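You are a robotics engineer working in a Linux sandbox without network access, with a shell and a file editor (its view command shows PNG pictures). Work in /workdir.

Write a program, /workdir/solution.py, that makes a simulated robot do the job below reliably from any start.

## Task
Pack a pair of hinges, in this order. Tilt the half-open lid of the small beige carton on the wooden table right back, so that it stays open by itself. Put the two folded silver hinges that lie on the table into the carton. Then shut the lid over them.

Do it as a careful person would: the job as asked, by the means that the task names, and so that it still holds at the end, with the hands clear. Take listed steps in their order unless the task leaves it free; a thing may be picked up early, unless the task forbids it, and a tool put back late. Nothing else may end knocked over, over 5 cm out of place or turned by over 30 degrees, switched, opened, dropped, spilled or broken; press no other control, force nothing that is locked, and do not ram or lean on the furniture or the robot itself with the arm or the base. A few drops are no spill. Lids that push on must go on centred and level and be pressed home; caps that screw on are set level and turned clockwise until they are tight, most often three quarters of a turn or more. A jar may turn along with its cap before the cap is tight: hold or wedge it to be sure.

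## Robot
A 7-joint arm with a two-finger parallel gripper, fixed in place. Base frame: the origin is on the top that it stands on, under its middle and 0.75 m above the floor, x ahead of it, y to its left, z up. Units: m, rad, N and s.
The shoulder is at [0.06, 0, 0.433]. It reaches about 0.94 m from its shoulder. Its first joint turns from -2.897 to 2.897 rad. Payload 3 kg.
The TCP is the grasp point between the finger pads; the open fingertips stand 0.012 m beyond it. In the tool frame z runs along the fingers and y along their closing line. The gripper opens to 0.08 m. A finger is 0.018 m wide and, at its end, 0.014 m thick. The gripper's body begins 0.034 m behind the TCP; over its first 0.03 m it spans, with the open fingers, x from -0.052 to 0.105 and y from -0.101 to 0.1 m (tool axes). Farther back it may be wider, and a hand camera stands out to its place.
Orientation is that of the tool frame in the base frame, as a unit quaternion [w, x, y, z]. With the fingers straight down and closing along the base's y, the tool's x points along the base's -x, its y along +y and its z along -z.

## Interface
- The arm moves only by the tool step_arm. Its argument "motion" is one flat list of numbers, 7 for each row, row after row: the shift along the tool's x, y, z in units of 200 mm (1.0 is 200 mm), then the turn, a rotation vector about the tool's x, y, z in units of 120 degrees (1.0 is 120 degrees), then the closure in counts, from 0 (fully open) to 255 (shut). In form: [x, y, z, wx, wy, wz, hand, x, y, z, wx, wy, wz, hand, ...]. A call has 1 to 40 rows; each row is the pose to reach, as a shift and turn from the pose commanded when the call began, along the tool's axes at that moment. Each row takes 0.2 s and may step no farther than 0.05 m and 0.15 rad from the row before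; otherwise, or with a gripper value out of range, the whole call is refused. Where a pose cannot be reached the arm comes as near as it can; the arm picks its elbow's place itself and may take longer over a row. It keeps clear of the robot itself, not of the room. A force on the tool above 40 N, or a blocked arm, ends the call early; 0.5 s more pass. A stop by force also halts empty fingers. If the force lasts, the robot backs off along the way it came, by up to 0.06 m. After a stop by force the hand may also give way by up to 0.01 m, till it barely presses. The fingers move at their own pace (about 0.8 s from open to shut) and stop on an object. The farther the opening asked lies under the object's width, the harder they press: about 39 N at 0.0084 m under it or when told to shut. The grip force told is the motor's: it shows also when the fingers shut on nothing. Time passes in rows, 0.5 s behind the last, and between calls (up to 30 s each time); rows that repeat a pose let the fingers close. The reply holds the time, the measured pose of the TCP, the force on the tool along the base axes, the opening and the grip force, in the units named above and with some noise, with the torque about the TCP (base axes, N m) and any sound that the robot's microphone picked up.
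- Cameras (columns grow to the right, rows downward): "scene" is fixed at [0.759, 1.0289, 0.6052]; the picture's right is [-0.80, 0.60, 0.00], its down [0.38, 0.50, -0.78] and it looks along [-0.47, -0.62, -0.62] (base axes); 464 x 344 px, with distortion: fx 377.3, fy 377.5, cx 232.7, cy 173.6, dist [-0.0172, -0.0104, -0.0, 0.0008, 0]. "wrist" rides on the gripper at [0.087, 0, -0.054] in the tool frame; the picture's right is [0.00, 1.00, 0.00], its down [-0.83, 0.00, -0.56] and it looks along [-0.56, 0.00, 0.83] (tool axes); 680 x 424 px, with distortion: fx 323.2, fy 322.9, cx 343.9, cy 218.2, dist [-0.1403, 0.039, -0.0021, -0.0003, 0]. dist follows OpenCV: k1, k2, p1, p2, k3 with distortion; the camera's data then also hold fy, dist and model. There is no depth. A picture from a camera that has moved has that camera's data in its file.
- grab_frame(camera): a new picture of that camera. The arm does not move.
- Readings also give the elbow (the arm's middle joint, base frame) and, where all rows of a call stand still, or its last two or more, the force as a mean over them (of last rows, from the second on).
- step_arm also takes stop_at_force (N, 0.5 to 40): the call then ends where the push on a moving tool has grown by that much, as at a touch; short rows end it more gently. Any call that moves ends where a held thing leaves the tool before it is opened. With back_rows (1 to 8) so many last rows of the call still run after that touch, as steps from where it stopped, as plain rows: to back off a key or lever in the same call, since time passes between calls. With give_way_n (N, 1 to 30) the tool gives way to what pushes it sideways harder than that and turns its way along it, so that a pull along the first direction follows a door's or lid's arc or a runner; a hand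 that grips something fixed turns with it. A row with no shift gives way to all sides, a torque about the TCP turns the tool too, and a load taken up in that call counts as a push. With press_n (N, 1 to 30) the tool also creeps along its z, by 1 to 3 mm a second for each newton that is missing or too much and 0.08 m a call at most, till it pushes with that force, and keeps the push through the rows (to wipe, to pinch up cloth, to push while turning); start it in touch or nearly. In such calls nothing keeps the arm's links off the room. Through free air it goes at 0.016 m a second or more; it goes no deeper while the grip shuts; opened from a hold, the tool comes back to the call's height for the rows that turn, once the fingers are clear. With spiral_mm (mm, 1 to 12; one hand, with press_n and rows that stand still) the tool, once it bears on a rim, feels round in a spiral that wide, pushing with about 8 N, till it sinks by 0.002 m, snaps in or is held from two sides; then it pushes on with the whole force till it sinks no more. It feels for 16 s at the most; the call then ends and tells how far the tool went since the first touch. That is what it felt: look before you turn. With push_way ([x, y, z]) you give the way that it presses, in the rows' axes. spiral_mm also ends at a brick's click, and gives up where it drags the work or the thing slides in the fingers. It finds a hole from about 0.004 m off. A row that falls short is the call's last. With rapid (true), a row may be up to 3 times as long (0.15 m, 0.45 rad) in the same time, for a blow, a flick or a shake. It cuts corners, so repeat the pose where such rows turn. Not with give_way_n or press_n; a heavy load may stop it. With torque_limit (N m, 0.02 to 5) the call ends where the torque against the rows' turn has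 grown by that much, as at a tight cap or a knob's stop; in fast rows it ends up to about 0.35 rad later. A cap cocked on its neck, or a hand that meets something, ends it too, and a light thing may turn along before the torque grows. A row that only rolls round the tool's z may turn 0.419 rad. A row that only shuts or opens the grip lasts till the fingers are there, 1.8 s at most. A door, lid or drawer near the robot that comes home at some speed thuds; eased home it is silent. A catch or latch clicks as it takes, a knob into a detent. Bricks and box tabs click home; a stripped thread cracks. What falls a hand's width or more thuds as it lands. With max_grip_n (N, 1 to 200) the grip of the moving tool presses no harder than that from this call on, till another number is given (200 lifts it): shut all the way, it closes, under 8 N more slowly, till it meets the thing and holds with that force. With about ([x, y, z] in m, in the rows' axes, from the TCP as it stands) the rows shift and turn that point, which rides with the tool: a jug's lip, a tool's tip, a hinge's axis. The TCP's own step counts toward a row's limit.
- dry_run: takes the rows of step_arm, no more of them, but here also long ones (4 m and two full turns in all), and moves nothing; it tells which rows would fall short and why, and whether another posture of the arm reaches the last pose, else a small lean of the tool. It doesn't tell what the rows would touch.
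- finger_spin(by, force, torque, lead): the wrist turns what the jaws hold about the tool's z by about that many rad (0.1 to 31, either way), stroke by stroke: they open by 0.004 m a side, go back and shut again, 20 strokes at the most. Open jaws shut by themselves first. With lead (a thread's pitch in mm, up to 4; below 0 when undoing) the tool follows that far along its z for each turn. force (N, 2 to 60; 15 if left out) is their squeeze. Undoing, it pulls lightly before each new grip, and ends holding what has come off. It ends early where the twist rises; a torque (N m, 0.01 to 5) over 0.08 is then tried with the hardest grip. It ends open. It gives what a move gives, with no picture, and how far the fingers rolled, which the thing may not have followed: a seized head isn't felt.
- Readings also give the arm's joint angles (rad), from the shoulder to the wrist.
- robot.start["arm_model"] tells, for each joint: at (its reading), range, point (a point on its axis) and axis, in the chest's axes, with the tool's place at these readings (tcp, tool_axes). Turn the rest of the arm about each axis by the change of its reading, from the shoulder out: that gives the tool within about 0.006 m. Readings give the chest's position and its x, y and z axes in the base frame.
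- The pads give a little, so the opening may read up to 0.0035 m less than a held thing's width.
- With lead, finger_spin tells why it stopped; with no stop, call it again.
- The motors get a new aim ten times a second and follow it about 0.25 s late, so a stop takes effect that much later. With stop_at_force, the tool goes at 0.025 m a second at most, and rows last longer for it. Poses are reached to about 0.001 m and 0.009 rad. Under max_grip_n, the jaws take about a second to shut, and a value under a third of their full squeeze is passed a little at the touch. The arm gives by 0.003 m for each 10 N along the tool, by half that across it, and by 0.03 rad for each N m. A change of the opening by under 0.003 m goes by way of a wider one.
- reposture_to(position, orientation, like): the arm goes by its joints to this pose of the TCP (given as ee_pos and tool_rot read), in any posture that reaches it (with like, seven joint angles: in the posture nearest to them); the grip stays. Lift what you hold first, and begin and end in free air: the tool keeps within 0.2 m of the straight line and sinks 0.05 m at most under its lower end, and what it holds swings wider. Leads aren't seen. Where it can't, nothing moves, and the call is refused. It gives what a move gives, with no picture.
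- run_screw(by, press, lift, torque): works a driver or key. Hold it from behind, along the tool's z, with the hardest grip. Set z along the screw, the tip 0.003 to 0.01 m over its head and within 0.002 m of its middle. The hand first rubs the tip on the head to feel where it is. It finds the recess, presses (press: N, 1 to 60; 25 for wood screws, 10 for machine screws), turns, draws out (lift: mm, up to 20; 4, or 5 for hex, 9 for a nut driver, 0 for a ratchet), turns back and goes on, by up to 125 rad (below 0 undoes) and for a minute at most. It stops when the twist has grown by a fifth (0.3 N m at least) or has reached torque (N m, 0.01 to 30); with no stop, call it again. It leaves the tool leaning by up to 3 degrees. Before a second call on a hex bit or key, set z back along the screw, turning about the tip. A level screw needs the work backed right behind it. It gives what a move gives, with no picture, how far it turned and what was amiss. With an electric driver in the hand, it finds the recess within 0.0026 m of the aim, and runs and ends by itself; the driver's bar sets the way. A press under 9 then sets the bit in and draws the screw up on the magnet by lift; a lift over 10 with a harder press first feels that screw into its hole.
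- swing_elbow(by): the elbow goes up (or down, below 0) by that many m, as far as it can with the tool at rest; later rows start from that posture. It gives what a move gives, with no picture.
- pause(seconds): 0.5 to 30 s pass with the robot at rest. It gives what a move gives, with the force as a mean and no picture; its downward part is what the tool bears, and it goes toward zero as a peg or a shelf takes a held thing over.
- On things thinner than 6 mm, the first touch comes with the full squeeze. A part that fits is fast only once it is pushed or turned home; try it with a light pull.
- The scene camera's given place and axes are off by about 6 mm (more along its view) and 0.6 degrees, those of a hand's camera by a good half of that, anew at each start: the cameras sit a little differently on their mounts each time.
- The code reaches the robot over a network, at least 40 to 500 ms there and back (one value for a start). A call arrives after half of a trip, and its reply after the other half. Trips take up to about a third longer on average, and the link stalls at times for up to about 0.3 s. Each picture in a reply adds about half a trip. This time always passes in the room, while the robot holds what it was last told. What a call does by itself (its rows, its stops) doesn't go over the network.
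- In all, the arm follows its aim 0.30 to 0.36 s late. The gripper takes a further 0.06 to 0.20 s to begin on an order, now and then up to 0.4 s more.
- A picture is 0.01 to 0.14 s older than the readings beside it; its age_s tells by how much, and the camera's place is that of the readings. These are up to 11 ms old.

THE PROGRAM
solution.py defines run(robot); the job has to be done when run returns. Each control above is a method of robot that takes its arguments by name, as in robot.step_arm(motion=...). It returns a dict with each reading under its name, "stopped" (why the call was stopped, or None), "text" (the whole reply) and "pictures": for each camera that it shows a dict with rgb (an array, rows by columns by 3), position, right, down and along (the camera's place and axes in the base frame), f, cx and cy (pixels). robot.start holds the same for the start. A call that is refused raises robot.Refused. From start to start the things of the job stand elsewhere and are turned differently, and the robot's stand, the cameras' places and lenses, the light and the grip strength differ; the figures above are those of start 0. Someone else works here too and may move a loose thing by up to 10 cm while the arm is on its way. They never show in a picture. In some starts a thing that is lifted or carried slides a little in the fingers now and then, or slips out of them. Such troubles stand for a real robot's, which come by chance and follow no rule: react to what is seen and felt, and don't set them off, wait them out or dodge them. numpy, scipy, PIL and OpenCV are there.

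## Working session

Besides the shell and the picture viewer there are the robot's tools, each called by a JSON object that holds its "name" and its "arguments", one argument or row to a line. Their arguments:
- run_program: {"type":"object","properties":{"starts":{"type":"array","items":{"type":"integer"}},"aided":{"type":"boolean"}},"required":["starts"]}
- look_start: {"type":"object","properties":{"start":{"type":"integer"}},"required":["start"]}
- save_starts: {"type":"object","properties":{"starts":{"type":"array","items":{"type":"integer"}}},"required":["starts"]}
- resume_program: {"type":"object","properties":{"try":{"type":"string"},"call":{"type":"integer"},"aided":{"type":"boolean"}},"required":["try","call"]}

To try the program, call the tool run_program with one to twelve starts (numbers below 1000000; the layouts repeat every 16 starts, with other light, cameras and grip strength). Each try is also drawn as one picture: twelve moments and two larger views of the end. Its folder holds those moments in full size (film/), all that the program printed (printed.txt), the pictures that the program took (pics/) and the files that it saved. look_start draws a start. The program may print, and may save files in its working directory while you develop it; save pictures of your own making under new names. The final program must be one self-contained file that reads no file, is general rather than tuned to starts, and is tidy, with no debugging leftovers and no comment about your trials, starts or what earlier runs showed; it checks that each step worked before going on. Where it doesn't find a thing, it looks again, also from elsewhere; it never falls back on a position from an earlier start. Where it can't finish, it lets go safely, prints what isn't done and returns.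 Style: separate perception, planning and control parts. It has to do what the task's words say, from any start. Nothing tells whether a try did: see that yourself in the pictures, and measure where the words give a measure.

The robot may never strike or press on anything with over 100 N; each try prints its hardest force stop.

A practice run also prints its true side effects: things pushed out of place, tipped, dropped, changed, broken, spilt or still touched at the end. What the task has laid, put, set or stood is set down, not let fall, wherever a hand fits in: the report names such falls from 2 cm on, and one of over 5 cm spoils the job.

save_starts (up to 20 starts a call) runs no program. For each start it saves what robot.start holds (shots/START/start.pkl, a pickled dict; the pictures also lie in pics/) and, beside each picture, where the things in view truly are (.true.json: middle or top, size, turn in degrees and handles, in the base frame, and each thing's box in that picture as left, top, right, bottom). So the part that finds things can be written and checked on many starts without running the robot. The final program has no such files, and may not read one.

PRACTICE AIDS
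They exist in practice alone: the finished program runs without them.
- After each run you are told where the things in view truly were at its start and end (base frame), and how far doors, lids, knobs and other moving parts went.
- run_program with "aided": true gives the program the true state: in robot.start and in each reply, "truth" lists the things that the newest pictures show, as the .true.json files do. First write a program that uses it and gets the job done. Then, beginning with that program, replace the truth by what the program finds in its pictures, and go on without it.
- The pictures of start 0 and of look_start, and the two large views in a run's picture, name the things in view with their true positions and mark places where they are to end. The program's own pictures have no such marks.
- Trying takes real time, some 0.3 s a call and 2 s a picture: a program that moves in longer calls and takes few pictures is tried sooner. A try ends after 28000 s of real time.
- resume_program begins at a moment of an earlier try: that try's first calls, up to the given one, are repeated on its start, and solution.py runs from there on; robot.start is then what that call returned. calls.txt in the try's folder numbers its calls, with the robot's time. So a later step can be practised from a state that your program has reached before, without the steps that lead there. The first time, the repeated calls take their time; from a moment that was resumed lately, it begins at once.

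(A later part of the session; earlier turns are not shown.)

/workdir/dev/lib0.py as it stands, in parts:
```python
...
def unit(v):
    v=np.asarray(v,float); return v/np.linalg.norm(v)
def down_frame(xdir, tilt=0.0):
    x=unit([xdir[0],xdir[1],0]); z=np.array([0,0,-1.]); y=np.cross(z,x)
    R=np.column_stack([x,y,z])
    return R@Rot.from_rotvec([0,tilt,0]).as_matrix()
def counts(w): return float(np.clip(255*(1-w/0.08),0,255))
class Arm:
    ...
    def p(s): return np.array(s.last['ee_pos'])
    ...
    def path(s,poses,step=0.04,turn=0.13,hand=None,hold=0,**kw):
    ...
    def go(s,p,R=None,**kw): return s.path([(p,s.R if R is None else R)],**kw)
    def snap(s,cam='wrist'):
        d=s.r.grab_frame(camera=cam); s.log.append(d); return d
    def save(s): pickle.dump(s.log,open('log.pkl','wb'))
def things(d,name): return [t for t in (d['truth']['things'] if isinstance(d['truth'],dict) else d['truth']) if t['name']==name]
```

View /workdir/dev/m.png

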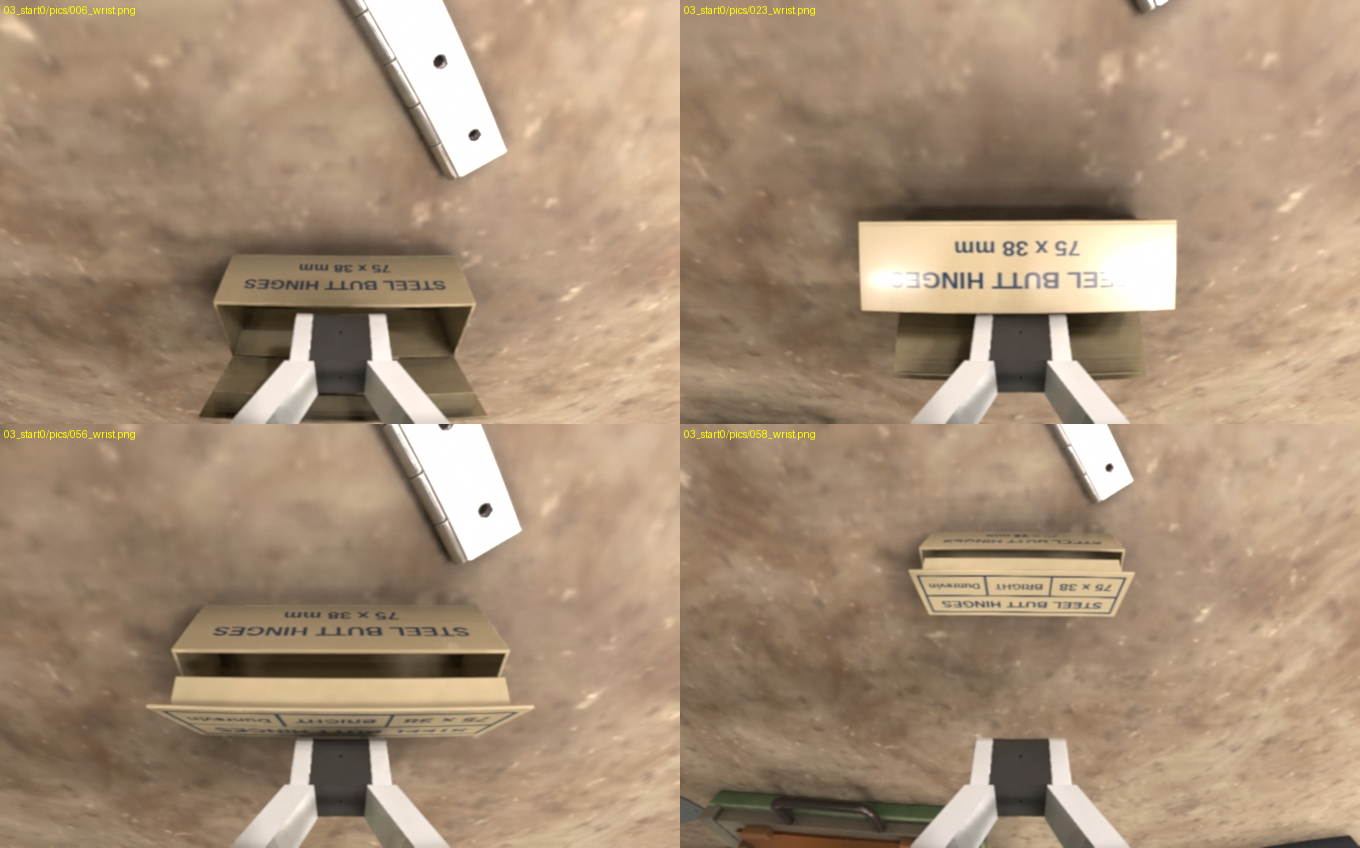

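```bash
cd /workdir; cat > dev/cam.py <<'E'
import numpy as np, cv2, pickle
from scipy.spatial.transform import Rotation as Rot
from scipy.optimize import least_squares
class View:
    def __init__(s,pic):
        s.rgb=np.asarray(pic['rgb']); s.p0=np.array(pic['position'],float)
        R=np.column_stack([pic['right'],pic['down'],pic['along']])
        s.R0=Rot.from_matrix(R).as_matrix()
        s.K=np.array([[pic['f'],0,pic['cx']],[0,pic.get('fy',pic['f']),pic['cy']],[0,0,1.]])
        s.dist=np.array(pic.get('dist',np.zeros(5)),float); s.set(np.zeros(6))
    def set(s,c):
        s.p=s.p0+s.R0@c[:3]; s.R=s.R0@Rot.from_rotvec(c[3:6]).as_matrix(); s.fs=1+(c[6] if len(c)>6 else 0)
    def project(s,P):
        Q=(np.asarray(P,float)-s.p)@s.R
        z=np.maximum(Q[...,2],1e-4); x=Q[...,0]/z; y=Q[...,1]/z
        r2=np.minimum(x*x+y*y,4); k1,k2,p1,p2,k3=s.dist
        g=1+r2*(k1+r2*(k2+r2*k3))
        xd=x*g+2*p1*x*y+p2*(r2+2*x*x); yd=y*g+p1*(r2+2*y*y)+2*p2*x*y
        return np.stack([s.K[0,0]*xd*s.fs+s.K[0,2],s.K[1,1]*yd*s.fs+s.K[1,2]],-1)
    def rays(s,px):
        K=s.K.copy(); K[0,0]*=s.fs; K[1,1]*=s.fs
        n=cv2.undistortPointsIter(np.asarray(px,float).reshape(-1,1,2),K,s.dist,None,None,(3,20,1e-9))[:,0]
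        return np.column_stack([n,np.ones(len(n))])@s.R.T
    def hit(s,px,z=0.0):
        d=s.rays(px); return s.p+d*((z-s.p[2])/d[:,2])[:,None]
    def top(s,centre,half,res,z=0.0):
        g=np.arange(-half,half,res); X,Y=np.meshgrid(centre[0]+g,centre[1]+g)
        P=np.stack([X,Y,np.full_like(X,z)],-1); uv=s.project(P).astype(np.float32)
        h,w=s.rgb.shape[:2]
        ok=(uv[...,0]>1)&(uv[...,0]<w-2)&(uv[...,1]>1)&(uv[...,1]<h-2)
        return cv2.remap(s.rgb,uv[...,0],uv[...,1],cv2.INTER_LINEAR),ok,P,uv
def calibrate(views,centre,n=6,verbose=True):
    c=np.zeros(n); res=0.0007
    for it,search in enumerate([20,5]):
        T=[]
        for v in views:
            v.set(c); im,ok,P,uv=v.top(centre,0.2,res)
            ok&=uv[...,1]<295
            g=np.log(cv2.cvtColor(im,cv2.COLOR_RGB2GRAY).astype(np.float32)+10)
            g=cv2.GaussianBlur(g,(0,0),1.2)-cv2.GaussianBlur(g,(0,0),6)
            T.append((np.clip(g,-.08,.08),ok,P))
        M=[];h=20
        for i in range(len(views)):
            for j in range(i):
                (a,oa,P),(b,ob,_)=T[i],T[j]; A=[];B=[]
                m=h+search
                for y in range(m,len(a)-m,24):
                    for x in range(m,len(a)-m,24):
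                        if not(oa[y-h:y+h+1,x-h:x+h+1].all() and ob[y-h:y+h+1,x-h:x+h+1].all()): continue
                        r=cv2.matchTemplate(b[y-m:y+m+1,x-m:x+m+1],a[y-h:y+h+1,x-h:x+h+1],cv2.TM_CCOEFF_NORMED)
                        _,mx,_,(px,py)=cv2.minMaxLoc(r)
                        if mx<0.7 or min(px,py)==0 or max(px,py)==2*search: continue
                        dx=0.5*(r[py,px-1]-r[py,px+1])/(r[py,px-1]-2*mx+r[py,px+1]); dy=0.5*(r[py-1,px]-r[py+1,px])/(r[py-1,px]-2*mx+r[py+1,px])
                        A.append(P[y,x]); B.append(P[y,x]+res*np.array([px+dx-search,py+dy-search,0]))
                if A: M.append((i,j,views[i].project(A),views[j].project(B)))
        def f(c):
            for v in views: v.set(c)
            return np.concatenate([(views[i].hit(a)-views[j].hit(b))[:,:2].ravel() for i,j,a,b in M])*1000
        r0=f(c)
        sol=least_squares(f,c,loss='cauchy',f_scale=0.3 if it else 1.0,x_scale=0.003); c=sol.x
        if verbose: print([(i,j,len(a)) for i,j,a,b in M],'med before %.2f after %.3f'%(np.median(abs(r0)),np.median(abs(f(c)))),np.round(c*1000,2))
    for v in views: v.set(c)
    return c
E
cat > dev/t1.py <<'E'
from cam import *
import time
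L=pickle.load(open('../runs/002_start0/log.pkl','rb'))
print(L[0]['taken'],L[0]['text'], {k:v for k,v in L[0]['pictures']['wrist'].items() if k!='rgb'})
V=[View(d['pictures']['wrist']) for d in L[:4]]
t=time.time();calibrate(V,[0.424,0.354],7);print(time.time()-t)
calibrate(V[:2],[0.424,0.354]);calibrate(V[2:],[0.424,0.354])
c=calibrate(V,[0.424,0.354])
u=np.array([1,1,0])/2**.5; v=np.array([-1,1,0])/2**.5; Z=np.array([0,0,1.]); C=np.array([0.424,0.354,0])
out=[]
for w in V:
    S=4; c0=w.project(C+Z*0.03).astype(int); x0,y0=c0[0]-110,c0[1]-125
    im=cv2.resize(w.rgb[y0:y0+250,x0:x0+220],None,fx=S,fy=S,interpolation=cv2.INTER_CUBIC)
    def dot(P):
        q=(w.project(P)-[x0,y0]+0.5)*S-0.5; cv2.circle(im,tuple(int(round(k)) for k in q),2,(255,0,0),-1)
    for a in (-1,1):
        for b in(-1,1):
            for z in (0,0.027): dot(C+u*a*0.0475+v*b*0.017+Z*z)
        d=v*np.cos(np.radians(65))+Z*np.sin(np.radians(65)); n=v*np.sin(np.radians(65))-Z*np.cos(np.radians(65))
        piv=C-v*0.017+Z*0.027
        dot(piv+u*a*0.0475+d*0.035); dot(piv+u*a*0.044+d*0.032+n*0.01)
    out.append(im)
cv2.imwrite('m.png',np.hstack([out[0],out[1]])[...,::-1])
E
cd dev; python3 t1.py
```

```text
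 taken {'position': array([0.3453, 0.2747, 0.1848]), 'right': array([-0.7082,  0.706 ,  0.0019]), 'down': array([0.5849, 0.5852, 0.5615]), 'along': array([ 0.3954,  0.3988, -0.8275]), 'f': 323.2, 'cx': 343.9, 'cy': 218.2, 'fy': 322.9, 'dist': array([-0.1403,  0.039 , -0.0021, -0.0003,  0.    ]), 'model': 'radial', 'age_s': 0.053}
[(1, 0, 45), (2, 0, 135), (2, 1, 32), (3, 0, 49), (3, 1, 142), (3, 2, 30)] med before 1.29 after 0.151 [ 0.55  0.62 -0.28  0.2   4.58 -4.13  6.47]
[(1, 0, 37), (2, 0, 133), (2, 1, 26), (3, 0, 46), (3, 1, 144), (3, 2, 31)] med before 0.15 after 0.147 [ 0.7   0.59 -0.49  0.04  3.8  -2.75  6.79]
2.3107216358184814
[(1, 0, 45)] med before 2.04 after 0.088 [  -1.09  -10.77  210.82    5.44 -114.06 -268.93]Traceback (most recent call last):
  File "/workdir/dev/t1.py", line 7, in <module>
    calibrate(V[:2],[0.424,0.354]);calibrate(V[2:],[0.424,0.354])
    ~~~~~~~~~^^^^^^^^^^^^^^^^^^^^^
  File "/workdir/dev/cam.py", line 59, in calibrate
    r0=f(c)
  File "/workdir/dev/cam.py", line 58, in f
    return np.concatenate([(views[i].hit(a)-views[j].hit(b))[:,:2].ravel() for i,j,a,b in M])*1000
           ~~~~~~~~~~~~~~^^^^^^^^^^^^^^^^^^^^^^^^^^^^^^^^^^^^^^^^^^^^^^^^^^^^^^^^^^^^^^^^^^^^
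ValueError: need at least one array to concatenate
```

View /workdir/dev/m.png

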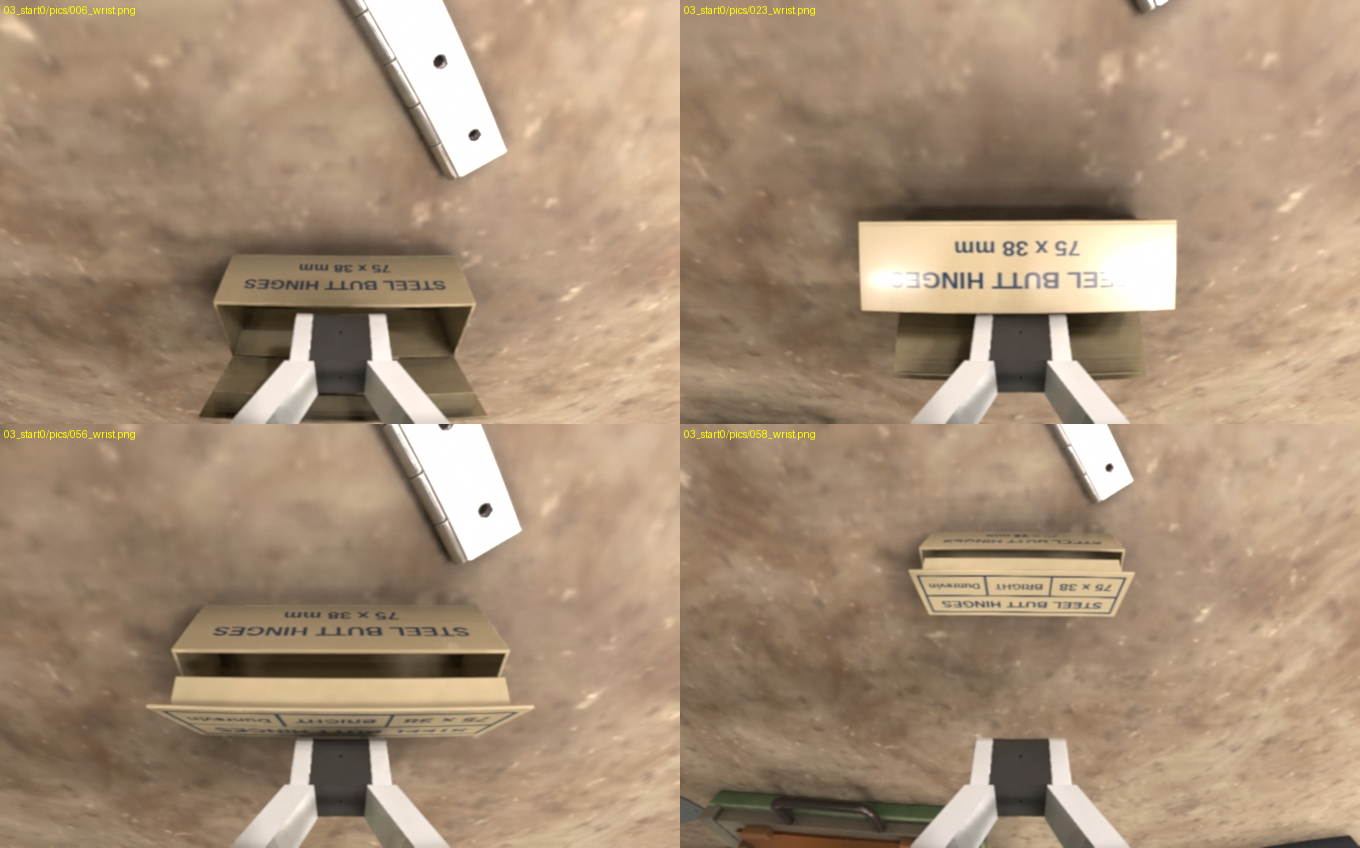

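```bash
cd /workdir/dev; python3 - <<'E'
s=open('cam.py').read()
s=s.replace("return np.concatenate([(views[i].hit(a)-views[j].hit(b))[:,:2].ravel() for i,j,a,b in M])*1000","return np.concatenate([(views[i].hit(a)-views[j].hit(b))[:,:2].ravel()*1000 for i,j,a,b in M]+[c/np.array([.003,.003,.003,.006,.006,.006,.006])[:n]*0.2])")
open('cam.py','w').write(s)
E
sed -i 's/^calibrate(V\[:2\].*/calibrate(V[:3],[0.424,0.354],7);calibrate(V[1:],[0.424,0.354],7);calibrate(V,[0.424,0.354])/; s/^c=calibrate(V,\[0.424,0.354\])/c=calibrate(V,[0.424,0.354],7)/' t1.py; python3 t1.py
```

```text
 taken {'position': array([0.3453, 0.2747, 0.1848]), 'right': array([-0.7082,  0.706 ,  0.0019]), 'down': array([0.5849, 0.5852, 0.5615]), 'along': array([ 0.3954,  0.3988, -0.8275]), 'f': 323.2, 'cx': 343.9, 'cy': 218.2, 'fy': 322.9, 'dist': array([-0.1403,  0.039 , -0.0021, -0.0003,  0.    ]), 'model': 'radial', 'age_s': 0.053}
[(1, 0, 45), (2, 0, 135), (2, 1, 32), (3, 0, 49), (3, 1, 142), (3, 2, 30)] med before 1.27 after 0.151 [ 0.57  0.62 -0.27  0.22  4.49 -4.01  6.38]
[(1, 0, 37), (2, 0, 133), (2, 1, 26), (3, 0, 46), (3, 1, 144), (3, 2, 31)] med before 0.15 after 0.147 [ 0.72  0.59 -0.47  0.07  3.74 -2.66  6.59]
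2.1423869132995605
[(1, 0, 45), (2, 0, 135), (2, 1, 32)] med before 0.42 after 0.174 [ 0.52  1.11 -0.73  3.32  4.91 -5.3  22.12]
[(1, 0, 37), (2, 0, 126), (2, 1, 24)] med before 0.15 after 0.122 [ 0.43  0.5  -0.31 -0.51  5.04 -0.76  9.86]
[(1, 0, 32), (2, 0, 142), (2, 1, 30)] med before 1.83 after 0.160 [ 0.25  0.29 -0.73 -1.32  6.14 -6.7   8.76]
[(1, 0, 26), (2, 0, 144), (2, 1, 31)] med before 0.18 after 0.175 [ 0.71  0.4  -0.98 -0.88  3.72 -2.7   7.98]
[(1, 0, 45), (2, 0, 135), (2, 1, 32), (3, 0, 49), (3, 1, 142), (3, 2, 30)] med before 1.27 after 0.164 [ 0.57  0.96  0.26  1.67  4.54 -4.05]
[(1, 0, 36), (2, 0, 132), (2, 1, 27), (3, 0, 49), (3, 1, 146), (3, 2, 31)] med before 0.16 after 0.149 [ 0.6   0.92 -0.06  1.45  4.41 -3.67]
[(1, 0, 45), (2, 0, 135), (2, 1, 32), (3, 0, 49), (3, 1, 142), (3, 2, 30)] med before 1.27 after 0.151 [ 0.57  0.62 -0.27  0.22  4.49 -4.01  6.38]
[(1, 0, 37), (2, 0, 133), (2, 1, 26), (3, 0, 46), (3, 1, 144), (3, 2, 31)] med before 0.15 after 0.147 [ 0.72  0.59 -0.47  0.07  3.74 -2.66  6.59]
```

View /workdir/dev/m.png

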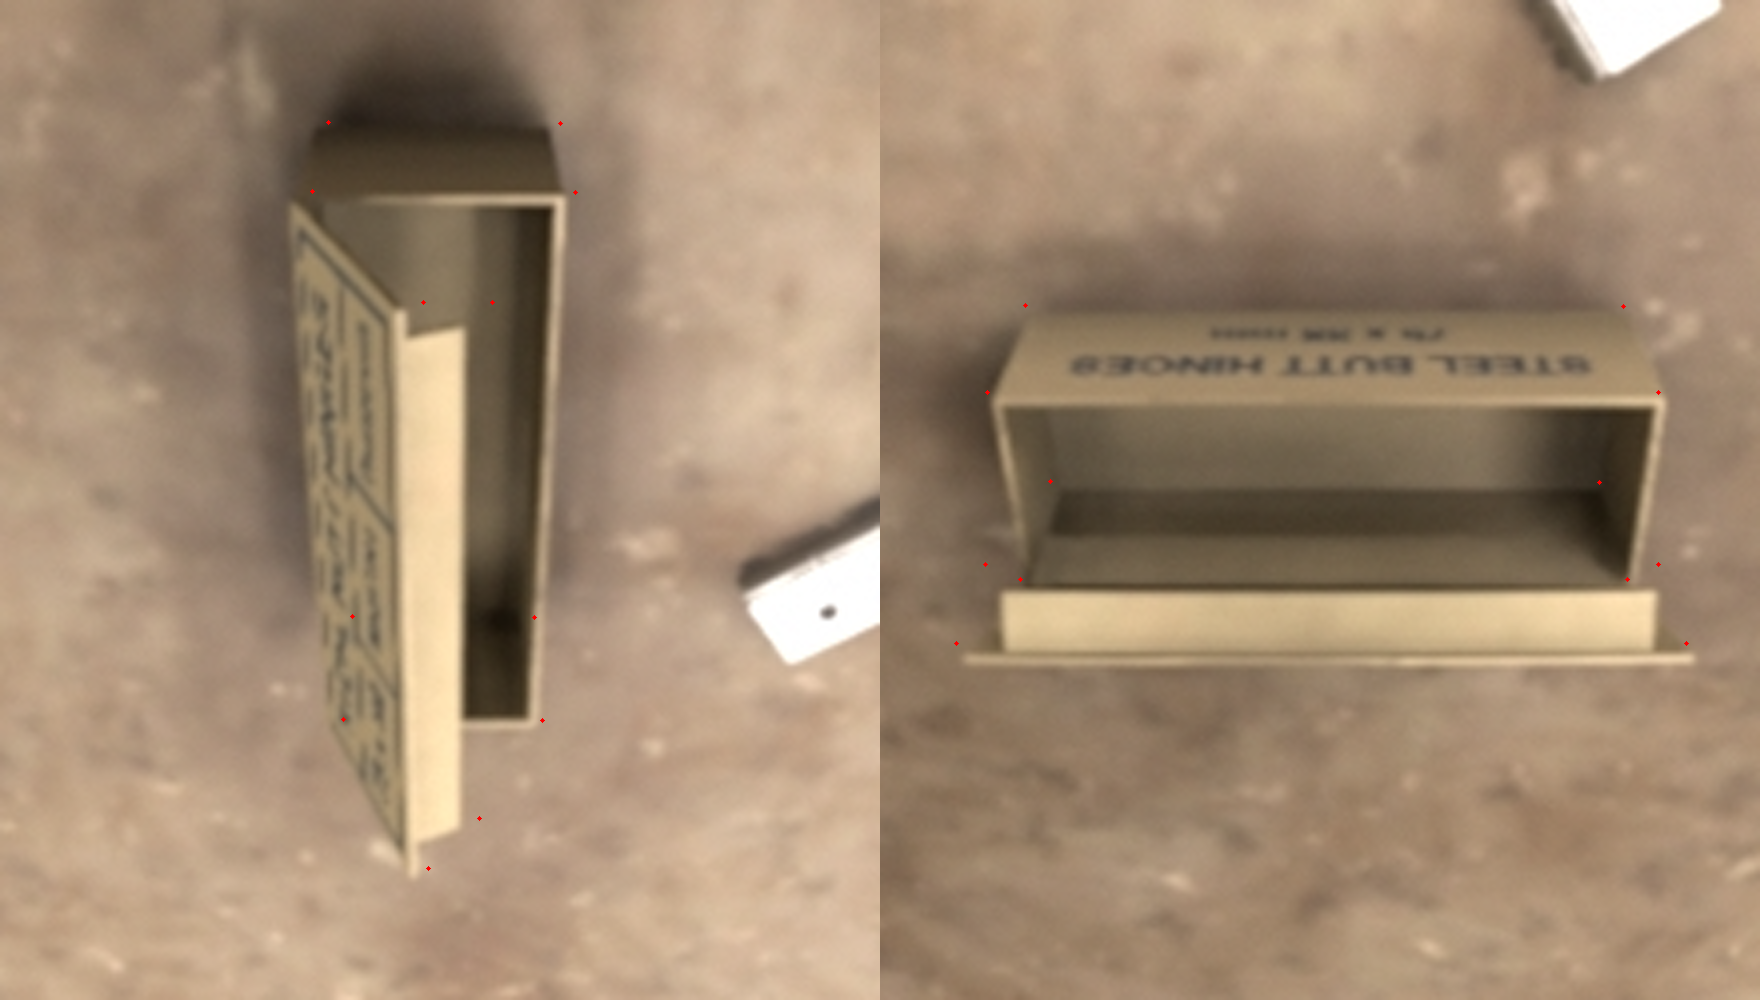

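```bash
cd /workdir/dev; cat > t2.py <<'E'
from cam import *
L=pickle.load(open('../runs/002_start0/log.pkl','rb'))
V=[View(d['pictures']['wrist']) for d in L[:4]]
c=calibrate(V,[0.424,0.354],7,False)
u=np.array([1,1,0])/2**.5; v=np.array([-1,1,0])/2**.5; Z=np.array([0,0,1.]); C=np.array([0.424,0.354,0])
off=[]
for w in V:
    c0=w.project(C+Z*0.03).astype(int); off.append(np.array([c0[0]-110,c0[1]-125]))
pts={'rim n':((566,195),(993,398)),'rim f':((534,727),(1666,398)),'lid n':((400,312),(964,659)),'lid f':((413,877),(1694,659)),'flaptip n':((465,327),(1003,592)),'flaptip f':((460,827),(1656,592)),'flaproot n':((408,339),(1004,654)),'flaproot f':((417,843),(1653,654))}
for k,(a,b) in pts.items():
    a=(np.array(a)+.5)/4-.5+off[0]; b=(np.array(b)-[880,0]+.5)/4-.5+off[1]
    s=least_squares(lambda P:np.r_[V[0].project(P)-a,V[1].project(P)-b],C+Z*.03)
    q=s.x-C; print(k,np.round(np.array([q@u,q@v,q[2]])*1000,1),np.round(s.fun,1))
d=pickle.load(open('../shots/0/start.pkl','rb'))
for i in (0,1,5,12):
    m=pickle.load(open(f'../shots/{i}/start.pkl','rb'))['arm_model']
    # zero pose
    R=np.eye(3);t=np.zeros(3);P=[];A=[]
    for p,a,q in zip(m['point'],m['axis'],m['at']):
        p=np.array(p);a=np.array(a)/np.linalg.norm(a)
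        P.append(R@p+t);A.append(R@a)
        Q=Rot.from_rotvec(-q*a).as_matrix(); t=t+R@(p-Q@p); R=R@Q
    print(np.round(P,4).tolist(),np.round(A,3).tolist(),np.round(R@m['tcp']+t,4))
E
python3 t2.py
```

```text
rim n [-46.9  15.8  26.7] [-0.1  0.1 -0.1 -0.1]
rim f [49.  15.8 26.9] [ 0.3 -0.3  0.2  0.3]
lid n [-46.7  -4.6  59.3] [ 0.2 -0.2  0.2  0.2]
lid f [48.8 -4.4 59.4] [-0.  0. -0. -0.]
flaptip n [-41.7   2.5  53.7] [-0.1  0.1 -0.1 -0.2]
flaptip f [43.7  2.6 53.9] [-0.1  0.2 -0.1 -0.1]
flaproot n [-42.1  -4.2  57.8] [-0.7  0.7 -0.8 -0.9]
flaproot f [43.3 -4.1 58. ] [-0.6  0.9 -0.5 -0.8]
[[0.06, 0.0, 0.0], [0.06, 0.0, 0.0], [0.06, -0.0, 0.316], [0.1424, -0.0, 0.316], [0.0599, 0.0, 0.7001], [0.0599, 0.0, 0.7001], [-0.0281, -0.0, 0.8071]] [[0.0, 0.0, 1.0], [-0.0, 1.0, 0.0], [-0.0, 0.0, 1.0], [-0.0, 1.0, -0.0], [0.0, 0.0, 1.0], [-0.0, 1.0, -0.0], [-0.0, 0.0, 1.0]] [-0.0281 -0.      0.9071]
[[0.06, 0.0, 0.0], [0.06, 0.0, 0.0], [0.06, -0.0, 0.3161], [0.1425, 0.0, 0.316], [0.06, 0.0, 0.7], [0.06, 0.0, 0.7], [-0.028, -0.0, 0.807]] [[0.0, 0.0, 1.0], [0.0, 1.0, 0.0], [0.0, -0.0, 1.0], [-0.0, 1.0, -0.0], [0.0, -0.0, 1.0], [-0.0, 1.0, -0.0], [0.0, -0.0, 1.0]] [-0.0279 -0.      0.907 ]
[[0.06, 0.0, 0.0], [0.06, 0.0, 0.0], [0.06, 0.0, 0.316], [0.1425, 0.0, 0.316], [0.0599, 0.0, 0.7], [0.0599, 0.0, 0.7], [-0.0282, 0.0001, 0.807]] [[0.0, 0.0, 1.0], [0.0, 1.0, 0.0], [-0.0, -0.0, 1.0], [0.0, 1.0, -0.0], [-0.0, 0.0, 1.0], [0.0, 1.0, -0.0], [-0.0, 0.0, 1.0]] [-2.81e-02  1.00e-04  9.07e-01]
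[[0.06, 0.0, 0.0], [0.06, 0.0, 0.0], [0.06, 0.0, 0.316], [0.1425, 0.0, 0.316], [0.06, -0.0, 0.7], [0.06, -0.0, 0.7], [-0.028, -0.0, 0.807]] [[0.0, 0.0, 1.0], [0.0, 1.0, 0.0], [0.0, 0.0, 1.0], [0.0, 1.0, 0.0], [0.0, -0.0, 1.0], [0.0, 1.0, 0.0], [-0.0, -0.0, 1.0]] [-0.028 -0.     0.907]
```

```bash
cd /workdir; cat > dev/e3.py <<'E'
def run(robot):
    a=Arm(robot)
    c=[t for t in things(robot.start,'hinge carton') if 'top' in t][0]
    C=np.array([*c['top'][:2],0.0]); u=unit([1,1,0]); v=unit([-1,1,0]); Z=np.array([0,0,1.])
    C=C+u*0.001-v*0.001
    piv=C-v*0.017+Z*0.027
    def rep(tag):
        d=a.last
        l=things(d,'carton lid'); c=things(d,'hinge carton')
        q=a.p-C
        print(tag,'v,z %.4f %.4f'%(q@v,q[2]),'F',d['contact_force'],'w',d['gripper_width'],'lid',[(x['now'],x['pivot']) for x in l],[(x.get('top'),x['yaw']) for x in c if 'top' in x])
    D=lambda t:v*np.cos(np.radians(t))+Z*np.sin(np.radians(t))
    N=lambda t:D(t-90)
    if robot.start['ee_pos'][0]<0.2:
        R=down_frame(v)
        a.path([(C+v*0.03+Z*0.15,R)],hand=255,hold=1); a.go(C+v*0.03+Z*0.15,R); a.snap()
        tcp=lambda t:piv+D(t)*0.0325+N(t)*0.0075+v*0.009+Z*0.005
        a.go(tcp(55)+v*0.003,R,hold=1); rep('down')
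        for t in np.arange(60,155,6):
            a.go(tcp(t),R,hold=1); rep('push %d'%t)
        a.snap()
        a.go(C+Z*0.12,R,hold=1); rep('up'); a.snap()
    else:
        def pose(t,r):
            z=-D(t); x=-u; R=np.column_stack([x,np.cross(z,x),z])
            return piv+D(t)*r+N(t)*0.003,R
        a.path([pose(65,0.12)],hand=counts(0.022),hold=1); a.path([pose(65,0.06)]); a.snap()
        a.path([pose(65,0.030)],hold=1); rep('at'); a.snap()
        a.path([pose(65,0.030)],hand=255,hold=5,max_grip_n=5); rep('shut'); a.snap()
        for k,t in enumerate(np.arange(65,126,6)):
            a.path([pose(t,0.029-0.0002*k)],hold=1); rep('turn %d'%t)
        a.snap();a.snap('scene')
        a.path([pose(125,0.028)],hand=counts(0.02),hold=3); rep('open')
        a.path([pose(125,0.07)]); rep('out')
        R=down_frame(v); a.go(C+Z*0.12,R,hand=255); a.snap()
        tip=lambda t:piv+D(t)*0.0325+N(t)*0.0075+Z*0.012
        a.go(tip(125)+Z*0.01,R); 
        for t in np.arange(120,160,5):
            a.go(tip(t),R,hold=1); rep('press %d'%t)
        a.go(C+Z*0.12,R,hold=1); rep('up'); a.snap()
    a.last=robot.pause(seconds=10); rep('wait')
    a.save()
E
cat dev/lib0.py dev/e3.py > solution.py
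```

```text
(no output)
```

{"name": "run_program", "arguments": {
  "starts": [0,3],
  "aided": true
}}

```text
start 0: the program ran to its end; ended at 40 s after 24 calls; force stops 0; side effects: carton tipped; carton was pushed out of place; picture: runs/004_start0/film.png
truly, at the start (base frame, m): carton lid middle [0.431, 0.347, 0.045], turned to 65.0 degrees (shut 0.0, open 150.0); butt hinge middle [0.605, 0.628, 0.003], turned -40.0 degrees; hinge carton top [0.424, 0.354, 0.001], turned -135.0 degrees; butt hinge middle [0.376, 0.435, 0.003], turned -101.0 degrees; hinge leaf middle [0.377, 0.437, 0.005], turned to 180.0 degrees (shut 180.0, open 0.0)
truly, at the end (base frame, m): carton lid middle [0.468, 0.31, 0.01], turned to 65.9 degrees (shut 0.0, open 150.0); butt hinge middle [0.605, 0.628, 0.003], turned -40.0 degrees; hinge carton top [0.437, 0.341, 0.017], turned -135.0 degrees; butt hinge middle [0.376, 0.435, 0.003], turned -101.0 degrees; hinge carton middle [0.445, 0.332, 0.018], turned -135.0 degrees; hinge leaf middle [0.377, 0.437, 0.005], turned to 180.0 degrees (shut 180.0, open 0.0); hinge leaf middle [0.604, 0.63, 0.005], turned to 180.0 degrees (shut 180.0, open 0.0); welding shuttle middle [0.507, 0.002, 0.028], slid to 0.0 (shut 0.0, open 0.105); twin electrodes middle [0.561, 0.005, 0.135], slid to -0.0 (shut 0.0, open 0.031)
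truly, parts that move: carton lid turns from 0 (shut) to 150 (open) degrees: 65 at the start, 65 to 65.9 on the way, 65.9 at the end; hinge leaf turns from 180 (shut) to 0 (open) degrees: 180 at the start, 180 to 180 on the way, 180 at the end; hinge leaf turns from 180 (shut) to 0 (open) degrees: 180 at the start, 180 to 180 on the way, 180 at the end; hinge leaf turns from 180 (shut) to 0 (open) degrees: 180 at the start, 180 to 180 on the way, 180 at the end; twin electrodes slides from 0 (shut) to 31 (open) mm: -0 at the start, -0 to -0 on the way, -0 at the end; welding shuttle slides from 0 (shut) to 105 (open) mm: 0 at the start, 0 to 0 on the way, 0 at the end
down v,z 0.0192 0.0521 F [-0.1, 0.0, -0.2] w 0.0 lid [(65.0, [0.436, 0.341, 0.027])] [([0.424, 0.354, 0.001], -135.0)]
push 60 v,z 0.0142 0.0573 F [0.2, 0.7, 0.0] w 0.0 lid [(65.0, [0.436, 0.341, 0.027])] [([0.424, 0.354, 0.001], -135.0)]
push 66 v,z 0.0125 0.0583 F [0.4, -0.3, 0.3] w 0.0 lid [(65.0, [0.437, 0.341, 0.027])] [([0.424, 0.354, 0.001], -135.0)]
push 72 v,z 0.0100 0.0610 F [0.0, 0.4, 0.4] w 0.0 lid [(65.0, [0.438, 0.34, 0.027])] [([0.424, 0.353, 0.002], -135.0)]
push 78 v,z 0.0055 0.0616 F [0.3, -0.7, 0.2] w 0.0 lid [(65.1, [0.439, 0.339, 0.027])] [([0.424, 0.353, 0.003], -135.0)]
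push 84 v,z 0.0033 0.0632 F [0.4, 1.8, 0.4] w 0.0 lid [(65.1, [0.44, 0.338, 0.027])] [([0.425, 0.353, 0.004], -135.0)]
push 90 v,z -0.0006 0.0650 F [-0.5, 0.7, 0.1] w 0.0 lid [(65.1, [0.441, 0.337, 0.026])] [([0.425, 0.353, 0.005], -135.0)]
push 96 v,z -0.0029 0.0661 F [0.0, 0.8, -1.4] w 0.0 lid [(65.1, [0.442, 0.336, 0.026])] [([0.425, 0.353, 0.006], -135.0)]
push 102 v,z -0.0082 0.0645 F [0.3, -0.2, -0.6] w 0.0 lid [(65.1, [0.444, 0.334, 0.025])] [([0.425, 0.352, 0.007], -135.0)]
push 108 v,z -0.0102 0.0653 F [0.7, 1.3, 0.2] w 0.0 lid [(65.1, [0.444, 0.334, 0.025])] [([0.426, 0.352, 0.008], -135.0)]
push 114 v,z -0.0146 0.0642 F [0.6, 0.3, -1.0] w 0.0 lid [(65.2, [0.446, 0.332, 0.024])] [([0.426, 0.352, 0.009], -135.0)]
push 120 v,z -0.0177 0.0641 F [0.2, 0.2, 0.1] w 0.0 lid [(65.2, [0.446, 0.331, 0.023])] [([0.426, 0.351, 0.01], -135.0)]
push 126 v,z -0.0208 0.0621 F [-0.7, 0.2, -0.8] w 0.0 lid [(65.2, [0.447, 0.33, 0.022])] [([0.427, 0.351, 0.011], -135.0)]
push 132 v,z -0.0245 0.0612 F [0.0, -0.8, 0.1] w 0.0 lid [(65.2, [0.448, 0.329, 0.021])] [([0.427, 0.35, 0.012], -135.0)]
push 138 v,z -0.0275 0.0595 F [0.1, 0.4, 0.1] w 0.0 lid [(65.2, [0.449, 0.329, 0.02])] [([0.428, 0.35, 0.012], -135.0)]
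push 144 v,z -0.0293 0.0574 F [0.5, -0.3, 0.0] w 0.0 lid [(65.9, [0.455, 0.322, 0.001])] [([0.437, 0.341, 0.017], -135.0)]
push 150 v,z -0.0327 0.0553 F [-0.1, 0.7, -0.1] w 0.0 lid [(65.9, [0.455, 0.322, 0.001])] [([0.437, 0.341, 0.017], -135.0)]
up v,z 0.0004 0.1210 F [0.5, 0.5, -0.8] w 0.0 lid [(65.9, [0.455, 0.322, 0.001])] [([0.437, 0.341, 0.017], -135.0)]
wait v,z 0.0004 0.1209 F [0.1, 1.4, 0.6] w 0.0 lid [(65.9, [0.455, 0.322, 0.001])] [([0.437, 0.341, 0.017], -135.0)]

start 3: the program ran to its end; ended at 64 s after 36 calls; force stops 0; side effects: none; picture: runs/004_start3/film.png
truly, at the start (base frame, m): carton lid middle [0.431, 0.347, 0.045], turned to 65.0 degrees (shut 0.0, open 150.0); butt hinge middle [0.609, 0.51, 0.003], turned -57.0 degrees; hinge carton top [0.424, 0.354, 0.001], turned -135.0 degrees; butt hinge middle [0.353, 0.452, 0.003], turned 149.0 degrees; hinge leaf middle [0.354, 0.451, 0.005], turned to 180.0 degrees (shut 180.0, open 0.0); hinge carton middle [0.424, 0.354, 0.014], turned -135.0 degrees; hinge leaf middle [0.608, 0.511, 0.005], turned to 180.0 degrees (shut 180.0, open 0.0)
truly, at the end (base frame, m): carton lid middle [0.442, 0.335, 0.037], turned to 150.0 degrees (shut 0.0, open 150.0); butt hinge middle [0.609, 0.51, 0.003], turned -57.0 degrees; hinge carton top [0.418, 0.359, 0.001], turned -135.0 degrees; butt hinge middle [0.353, 0.452, 0.003], turned 149.0 degrees; hinge carton middle [0.418, 0.359, 0.014], turned -135.0 degrees; hinge leaf middle [0.354, 0.451, 0.005], turned to 180.0 degrees (shut 180.0, open 0.0); hinge leaf middle [0.608, 0.511, 0.005], turned to 180.0 degrees (shut 180.0, open 0.0); welding shuttle middle [0.507, 0.002, 0.028], slid to 0.0 (shut 0.0, open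 0.105)
truly, parts that move: carton lid turns from 0 (shut) to 150 (open) degrees: 65 at the start, 65 to 150 on the way, 150 at the end; hinge leaf turns from 180 (shut) to 0 (open) degrees: 180 at the start, 180 to 180 on the way, 180 at the end; hinge leaf turns from 180 (shut) to 0 (open) degrees: 180 at the start, 180 to 180 on the way, 180 at the end; welding shuttle slides from 0 (shut) to 105 (open) mm: 0 at the start, 0 to 0 on the way, 0 at the end; twin electrodes slides from 0 (shut) to 31 (open) mm: -0 at the start, -0 to -0 on the way, -0 at the end; hinge leaf turns from 180 (shut) to 0 (open) degrees: 180 at the start, 180 to 180 on the way, 180 at the end
.2, [0.438, 0.34, 0.027])] [([0.424, 0.354, 0.002], -135.0)]
turn 83 v,z -0.0116 0.0563 F [0.7, -1.4, 13.0] w 0.0084 lid [(79.2, [0.438, 0.341, 0.026])] [([0.425, 0.354, 0.002], -135.0)]
turn 89 v,z -0.0130 0.0570 F [1.1, -0.1, 14.9] w 0.0084 lid [(88.3, [0.437, 0.342, 0.026])] [([0.425, 0.354, 0.001], -135.0)]
turn 95 v,z -0.0180 0.0566 F [1.4, 0.3, 19.4] w 0.0081 lid [(94.5, [0.437, 0.341, 0.026])] [([0.424, 0.354, 0.001], -135.0)]
turn 101 v,z -0.0218 0.0556 F [3.9, -2.2, 21.7] w 0.0081 lid [(106.4, [0.436, 0.342, 0.026])] [([0.423, 0.354, 0.001], -135.0)]
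turn 107 v,z -0.0237 0.0539 F [5.7, -6.3, 21.7] w 0.0084 lid [(115.0, [0.434, 0.343, 0.026])] [([0.422, 0.355, 0.001], -135.0)]
turn 113 v,z -0.0211 0.0489 F [2.0, -0.6, 12.0] w 0.0064 lid [(132.1, [0.425, 0.35, 0.027])] [([0.412, 0.362, 0.001], -134.0)]
turn 119 v,z -0.0257 0.0476 F [-0.1, 0.5, 0.5] w 0.0063 lid [(130.8, [0.426, 0.348, 0.027])] [([0.412, 0.362, 0.003], -135.0)]
turn 125 v,z -0.0300 0.0512 F [-0.7, 0.5, -0.2] w 0.0063 lid [(131.3, [0.429, 0.347, 0.033])] [([0.414, 0.363, 0.011], -135.0)]
open v,z -0.0300 0.0520 F [-0.5, -0.4, -0.4] w 0.0206 lid [(131.9, [0.435, 0.342, 0.027])] []
out v,z -0.0555 0.0855 F [-0.1, -0.4, 0.6] w 0.0206 lid [(131.9, [0.435, 0.342, 0.027])] []
press 120 v,z -0.0268 0.0707 F [-0.4, 0.3, 0.0] w 0.0 lid [(131.9, [0.435, 0.342, 0.027])] [([0.423, 0.354, 0.001], -135.0)]
press 125 v,z -0.0299 0.0694 F [0.8, -0.4, 0.2] w 0.0 lid [(131.9, [0.435, 0.342, 0.027])] [([0.423, 0.354, 0.001], -135.0)]
press 130 v,z -0.0322 0.0697 F [0.1, -0.3, 0.1] w 0.0 lid [(131.9, [0.435, 0.342, 0.027])] [([0.423, 0.354, 0.001], -135.0)]
press 135 v,z -0.0344 0.0677 F [0.0, 1.2, -0.4] w 0.0 lid [(136.7, [0.434, 0.342, 0.027])] [([0.422, 0.355, 0.001], -136.0)]
press 140 v,z -0.0370 0.0659 F [0.5, -0.8, 1.2] w 0.0 lid [(142.2, [0.434, 0.344, 0.027])] [([0.422, 0.356, 0.001], -135.0)]
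press 145 v,z -0.0390 0.0636 F [-0.4, -0.2, 0.3] w 0.0 lid [(147.6, [0.433, 0.344, 0.027])] [([0.421, 0.356, 0.001], -135.0)]
press 150 v,z -0.0408 0.0615 F [-0.4, -0.6, -0.8] w 0.0 lid [(150.0, [0.432, 0.344, 0.027])] [([0.419, 0.357, 0.002], -135.0)]
press 155 v,z -0.0443 0.0588 F [0.4, 0.3, 1.3] w 0.0 lid [(150.0, [0.432, 0.344, 0.027])] [([0.418, 0.359, 0.003], -135.0)]
up v,z -0.0004 0.1221 F [0.1, 0.5, 0.4] w 0.0 lid [(150.0, [0.43, 0.347, 0.027])] [([0.418, 0.359, 0.001], -135.0)]
wait v,z -0.0006 0.1220 F [-0.4, -0.7, 0.0] w 0.0 lid [(150.0, [0.43, 0.347, 0.027])] [([0.418, 0.359, 0.001], -135.0)]
```

```bash
cd /workdir; for d in $(ls -d runs/* | tail -2); do echo $d; cat $d/printed.txt | cut -c1-170; done
```

```text
runs/004_start0
down v,z 0.0192 0.0521 F [-0.1, 0.0, -0.2] w 0.0 lid [(65.0, [0.436, 0.341, 0.027])] [([0.424, 0.354, 0.001], -135.0)]
push 60 v,z 0.0142 0.0573 F [0.2, 0.7, 0.0] w 0.0 lid [(65.0, [0.436, 0.341, 0.027])] [([0.424, 0.354, 0.001], -135.0)]
push 66 v,z 0.0125 0.0583 F [0.4, -0.3, 0.3] w 0.0 lid [(65.0, [0.437, 0.341, 0.027])] [([0.424, 0.354, 0.001], -135.0)]
push 72 v,z 0.0100 0.0610 F [0.0, 0.4, 0.4] w 0.0 lid [(65.0, [0.438, 0.34, 0.027])] [([0.424, 0.353, 0.002], -135.0)]
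push 78 v,z 0.0055 0.0616 F [0.3, -0.7, 0.2] w 0.0 lid [(65.1, [0.439, 0.339, 0.027])] [([0.424, 0.353, 0.003], -135.0)]
push 84 v,z 0.0033 0.0632 F [0.4, 1.8, 0.4] w 0.0 lid [(65.1, [0.44, 0.338, 0.027])] [([0.425, 0.353, 0.004], -135.0)]
push 90 v,z -0.0006 0.0650 F [-0.5, 0.7, 0.1] w 0.0 lid [(65.1, [0.441, 0.337, 0.026])] [([0.425, 0.353, 0.005], -135.0)]
push 96 v,z -0.0029 0.0661 F [0.0, 0.8, -1.4] w 0.0 lid [(65.1, [0.442, 0.336, 0.026])] [([0.425, 0.353, 0.006], -135.0)]
push 102 v,z -0.0082 0.0645 F [0.3, -0.2, -0.6] w 0.0 lid [(65.1, [0.444, 0.334, 0.025])] [([0.425, 0.352, 0.007], -135.0)]
push 108 v,z -0.0102 0.0653 F [0.7, 1.3, 0.2] w 0.0 lid [(65.1, [0.444, 0.334, 0.025])] [([0.426, 0.352, 0.008], -135.0)]
push 114 v,z -0.0146 0.0642 F [0.6, 0.3, -1.0] w 0.0 lid [(65.2, [0.446, 0.332, 0.024])] [([0.426, 0.352, 0.009], -135.0)]
push 120 v,z -0.0177 0.0641 F [0.2, 0.2, 0.1] w 0.0 lid [(65.2, [0.446, 0.331, 0.023])] [([0.426, 0.351, 0.01], -135.0)]
push 126 v,z -0.0208 0.0621 F [-0.7, 0.2, -0.8] w 0.0 lid [(65.2, [0.447, 0.33, 0.022])] [([0.427, 0.351, 0.011], -135.0)]
push 132 v,z -0.0245 0.0612 F [0.0, -0.8, 0.1] w 0.0 lid [(65.2, [0.448, 0.329, 0.021])] [([0.427, 0.35, 0.012], -135.0)]
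push 138 v,z -0.0275 0.0595 F [0.1, 0.4, 0.1] w 0.0 lid [(65.2, [0.449, 0.329, 0.02])] [([0.428, 0.35, 0.012], -135.0)]
push 144 v,z -0.0293 0.0574 F [0.5, -0.3, 0.0] w 0.0 lid [(65.9, [0.455, 0.322, 0.001])] [([0.437, 0.341, 0.017], -135.0)]
push 150 v,z -0.0327 0.0553 F [-0.1, 0.7, -0.1] w 0.0 lid [(65.9, [0.455, 0.322, 0.001])] [([0.437, 0.341, 0.017], -135.0)]
up v,z 0.0004 0.1210 F [0.5, 0.5, -0.8] w 0.0 lid [(65.9, [0.455, 0.322, 0.001])] [([0.437, 0.341, 0.017], -135.0)]
wait v,z 0.0004 0.1209 F [0.1, 1.4, 0.6] w 0.0 lid [(65.9, [0.455, 0.322, 0.001])] [([0.437, 0.341, 0.017], -135.0)]
runs/004_start3
at v,z -0.0008 0.0529 F [-0.3, 0.0, 0.4] w 0.0219 lid [(65.0, [0.436, 0.341, 0.027])] [([0.424, 0.354, 0.001], -135.0)]
shut v,z -0.0019 0.0536 F [0.1, -0.1, -0.2] w 0.0083 lid [(65.4, [0.437, 0.341, 0.027])] [([0.425, 0.354, 0.001], -135.0)]
turn 65 v,z -0.0015 0.0534 F [-0.4, -0.8, 4.6] w 0.0083 lid [(65.5, [0.437, 0.341, 0.027])] [([0.424, 0.353, 0.001], -135.0)]
turn 71 v,z -0.0042 0.0545 F [0.6, -0.7, 7.8] w 0.0084 lid [(70.3, [0.436, 0.341, 0.027])] [([0.424, 0.353, 0.001], -135.0)]
turn 77 v,z -0.0083 0.0556 F [-0.1, -0.2, 10.7] w 0.0084 lid [(73.2, [0.438, 0.34, 0.027])] [([0.424, 0.354, 0.002], -135.0)]
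turn 83 v,z -0.0116 0.0563 F [0.7, -1.4, 13.0] w 0.0084 lid [(79.2, [0.438, 0.341, 0.026])] [([0.425, 0.354, 0.002], -135.0)]
turn 89 v,z -0.0130 0.0570 F [1.1, -0.1, 14.9] w 0.0084 lid [(88.3, [0.437, 0.342, 0.026])] [([0.425, 0.354, 0.001], -135.0)]
turn 95 v,z -0.0180 0.0566 F [1.4, 0.3, 19.4] w 0.0081 lid [(94.5, [0.437, 0.341, 0.026])] [([0.424, 0.354, 0.001], -135.0)]
turn 101 v,z -0.0218 0.0556 F [3.9, -2.2, 21.7] w 0.0081 lid [(106.4, [0.436, 0.342, 0.026])] [([0.423, 0.354, 0.001], -135.0)]
turn 107 v,z -0.0237 0.0539 F [5.7, -6.3, 21.7] w 0.0084 lid [(115.0, [0.434, 0.343, 0.026])] [([0.422, 0.355, 0.001], -135.0)]
turn 113 v,z -0.0211 0.0489 F [2.0, -0.6, 12.0] w 0.0064 lid [(132.1, [0.425, 0.35, 0.027])] [([0.412, 0.362, 0.001], -134.0)]
turn 119 v,z -0.0257 0.0476 F [-0.1, 0.5, 0.5] w 0.0063 lid [(130.8, [0.426, 0.348, 0.027])] [([0.412, 0.362, 0.003], -135.0)]
turn 125 v,z -0.0300 0.0512 F [-0.7, 0.5, -0.2] w 0.0063 lid [(131.3, [0.429, 0.347, 0.033])] [([0.414, 0.363, 0.011], -135.0)]
open v,z -0.0300 0.0520 F [-0.5, -0.4, -0.4] w 0.0206 lid [(131.9, [0.435, 0.342, 0.027])] []
out v,z -0.0555 0.0855 F [-0.1, -0.4, 0.6] w 0.0206 lid [(131.9, [0.435, 0.342, 0.027])] []
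press 120 v,z -0.0268 0.0707 F [-0.4, 0.3, 0.0] w 0.0 lid [(131.9, [0.435, 0.342, 0.027])] [([0.423, 0.354, 0.001], -135.0)]
press 125 v,z -0.0299 0.0694 F [0.8, -0.4, 0.2] w 0.0 lid [(131.9, [0.435, 0.342, 0.027])] [([0.423, 0.354, 0.001], -135.0)]
press 130 v,z -0.0322 0.0697 F [0.1, -0.3, 0.1] w 0.0 lid [(131.9, [0.435, 0.342, 0.027])] [([0.423, 0.354, 0.001], -135.0)]
press 135 v,z -0.0344 0.0677 F [0.0, 1.2, -0.4] w 0.0 lid [(136.7, [0.434, 0.342, 0.027])] [([0.422, 0.355, 0.001], -136.0)]
press 140 v,z -0.0370 0.0659 F [0.5, -0.8, 1.2] w 0.0 lid [(142.2, [0.434, 0.344, 0.027])] [([0.422, 0.356, 0.001], -135.0)]
press 145 v,z -0.0390 0.0636 F [-0.4, -0.2, 0.3] w 0.0 lid [(147.6, [0.433, 0.344, 0.027])] [([0.421, 0.356, 0.001], -135.0)]
press 150 v,z -0.0408 0.0615 F [-0.4, -0.6, -0.8] w 0.0 lid [(150.0, [0.432, 0.344, 0.027])] [([0.419, 0.357, 0.002], -135.0)]
press 155 v,z -0.0443 0.0588 F [0.4, 0.3, 1.3] w 0.0 lid [(150.0, [0.432, 0.344, 0.027])] [([0.418, 0.359, 0.003], -135.0)]
up v,z -0.0004 0.1221 F [0.1, 0.5, 0.4] w 0.0 lid [(150.0, [0.43, 0.347, 0.027])] [([0.418, 0.359, 0.001], -135.0)]
wait v,z -0.0006 0.1220 F [-0.4, -0.7, 0.0] w 0.0 lid [(150.0, [0.43, 0.347, 0.027])] [([0.418, 0.359, 0.001], -135.0)]
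```

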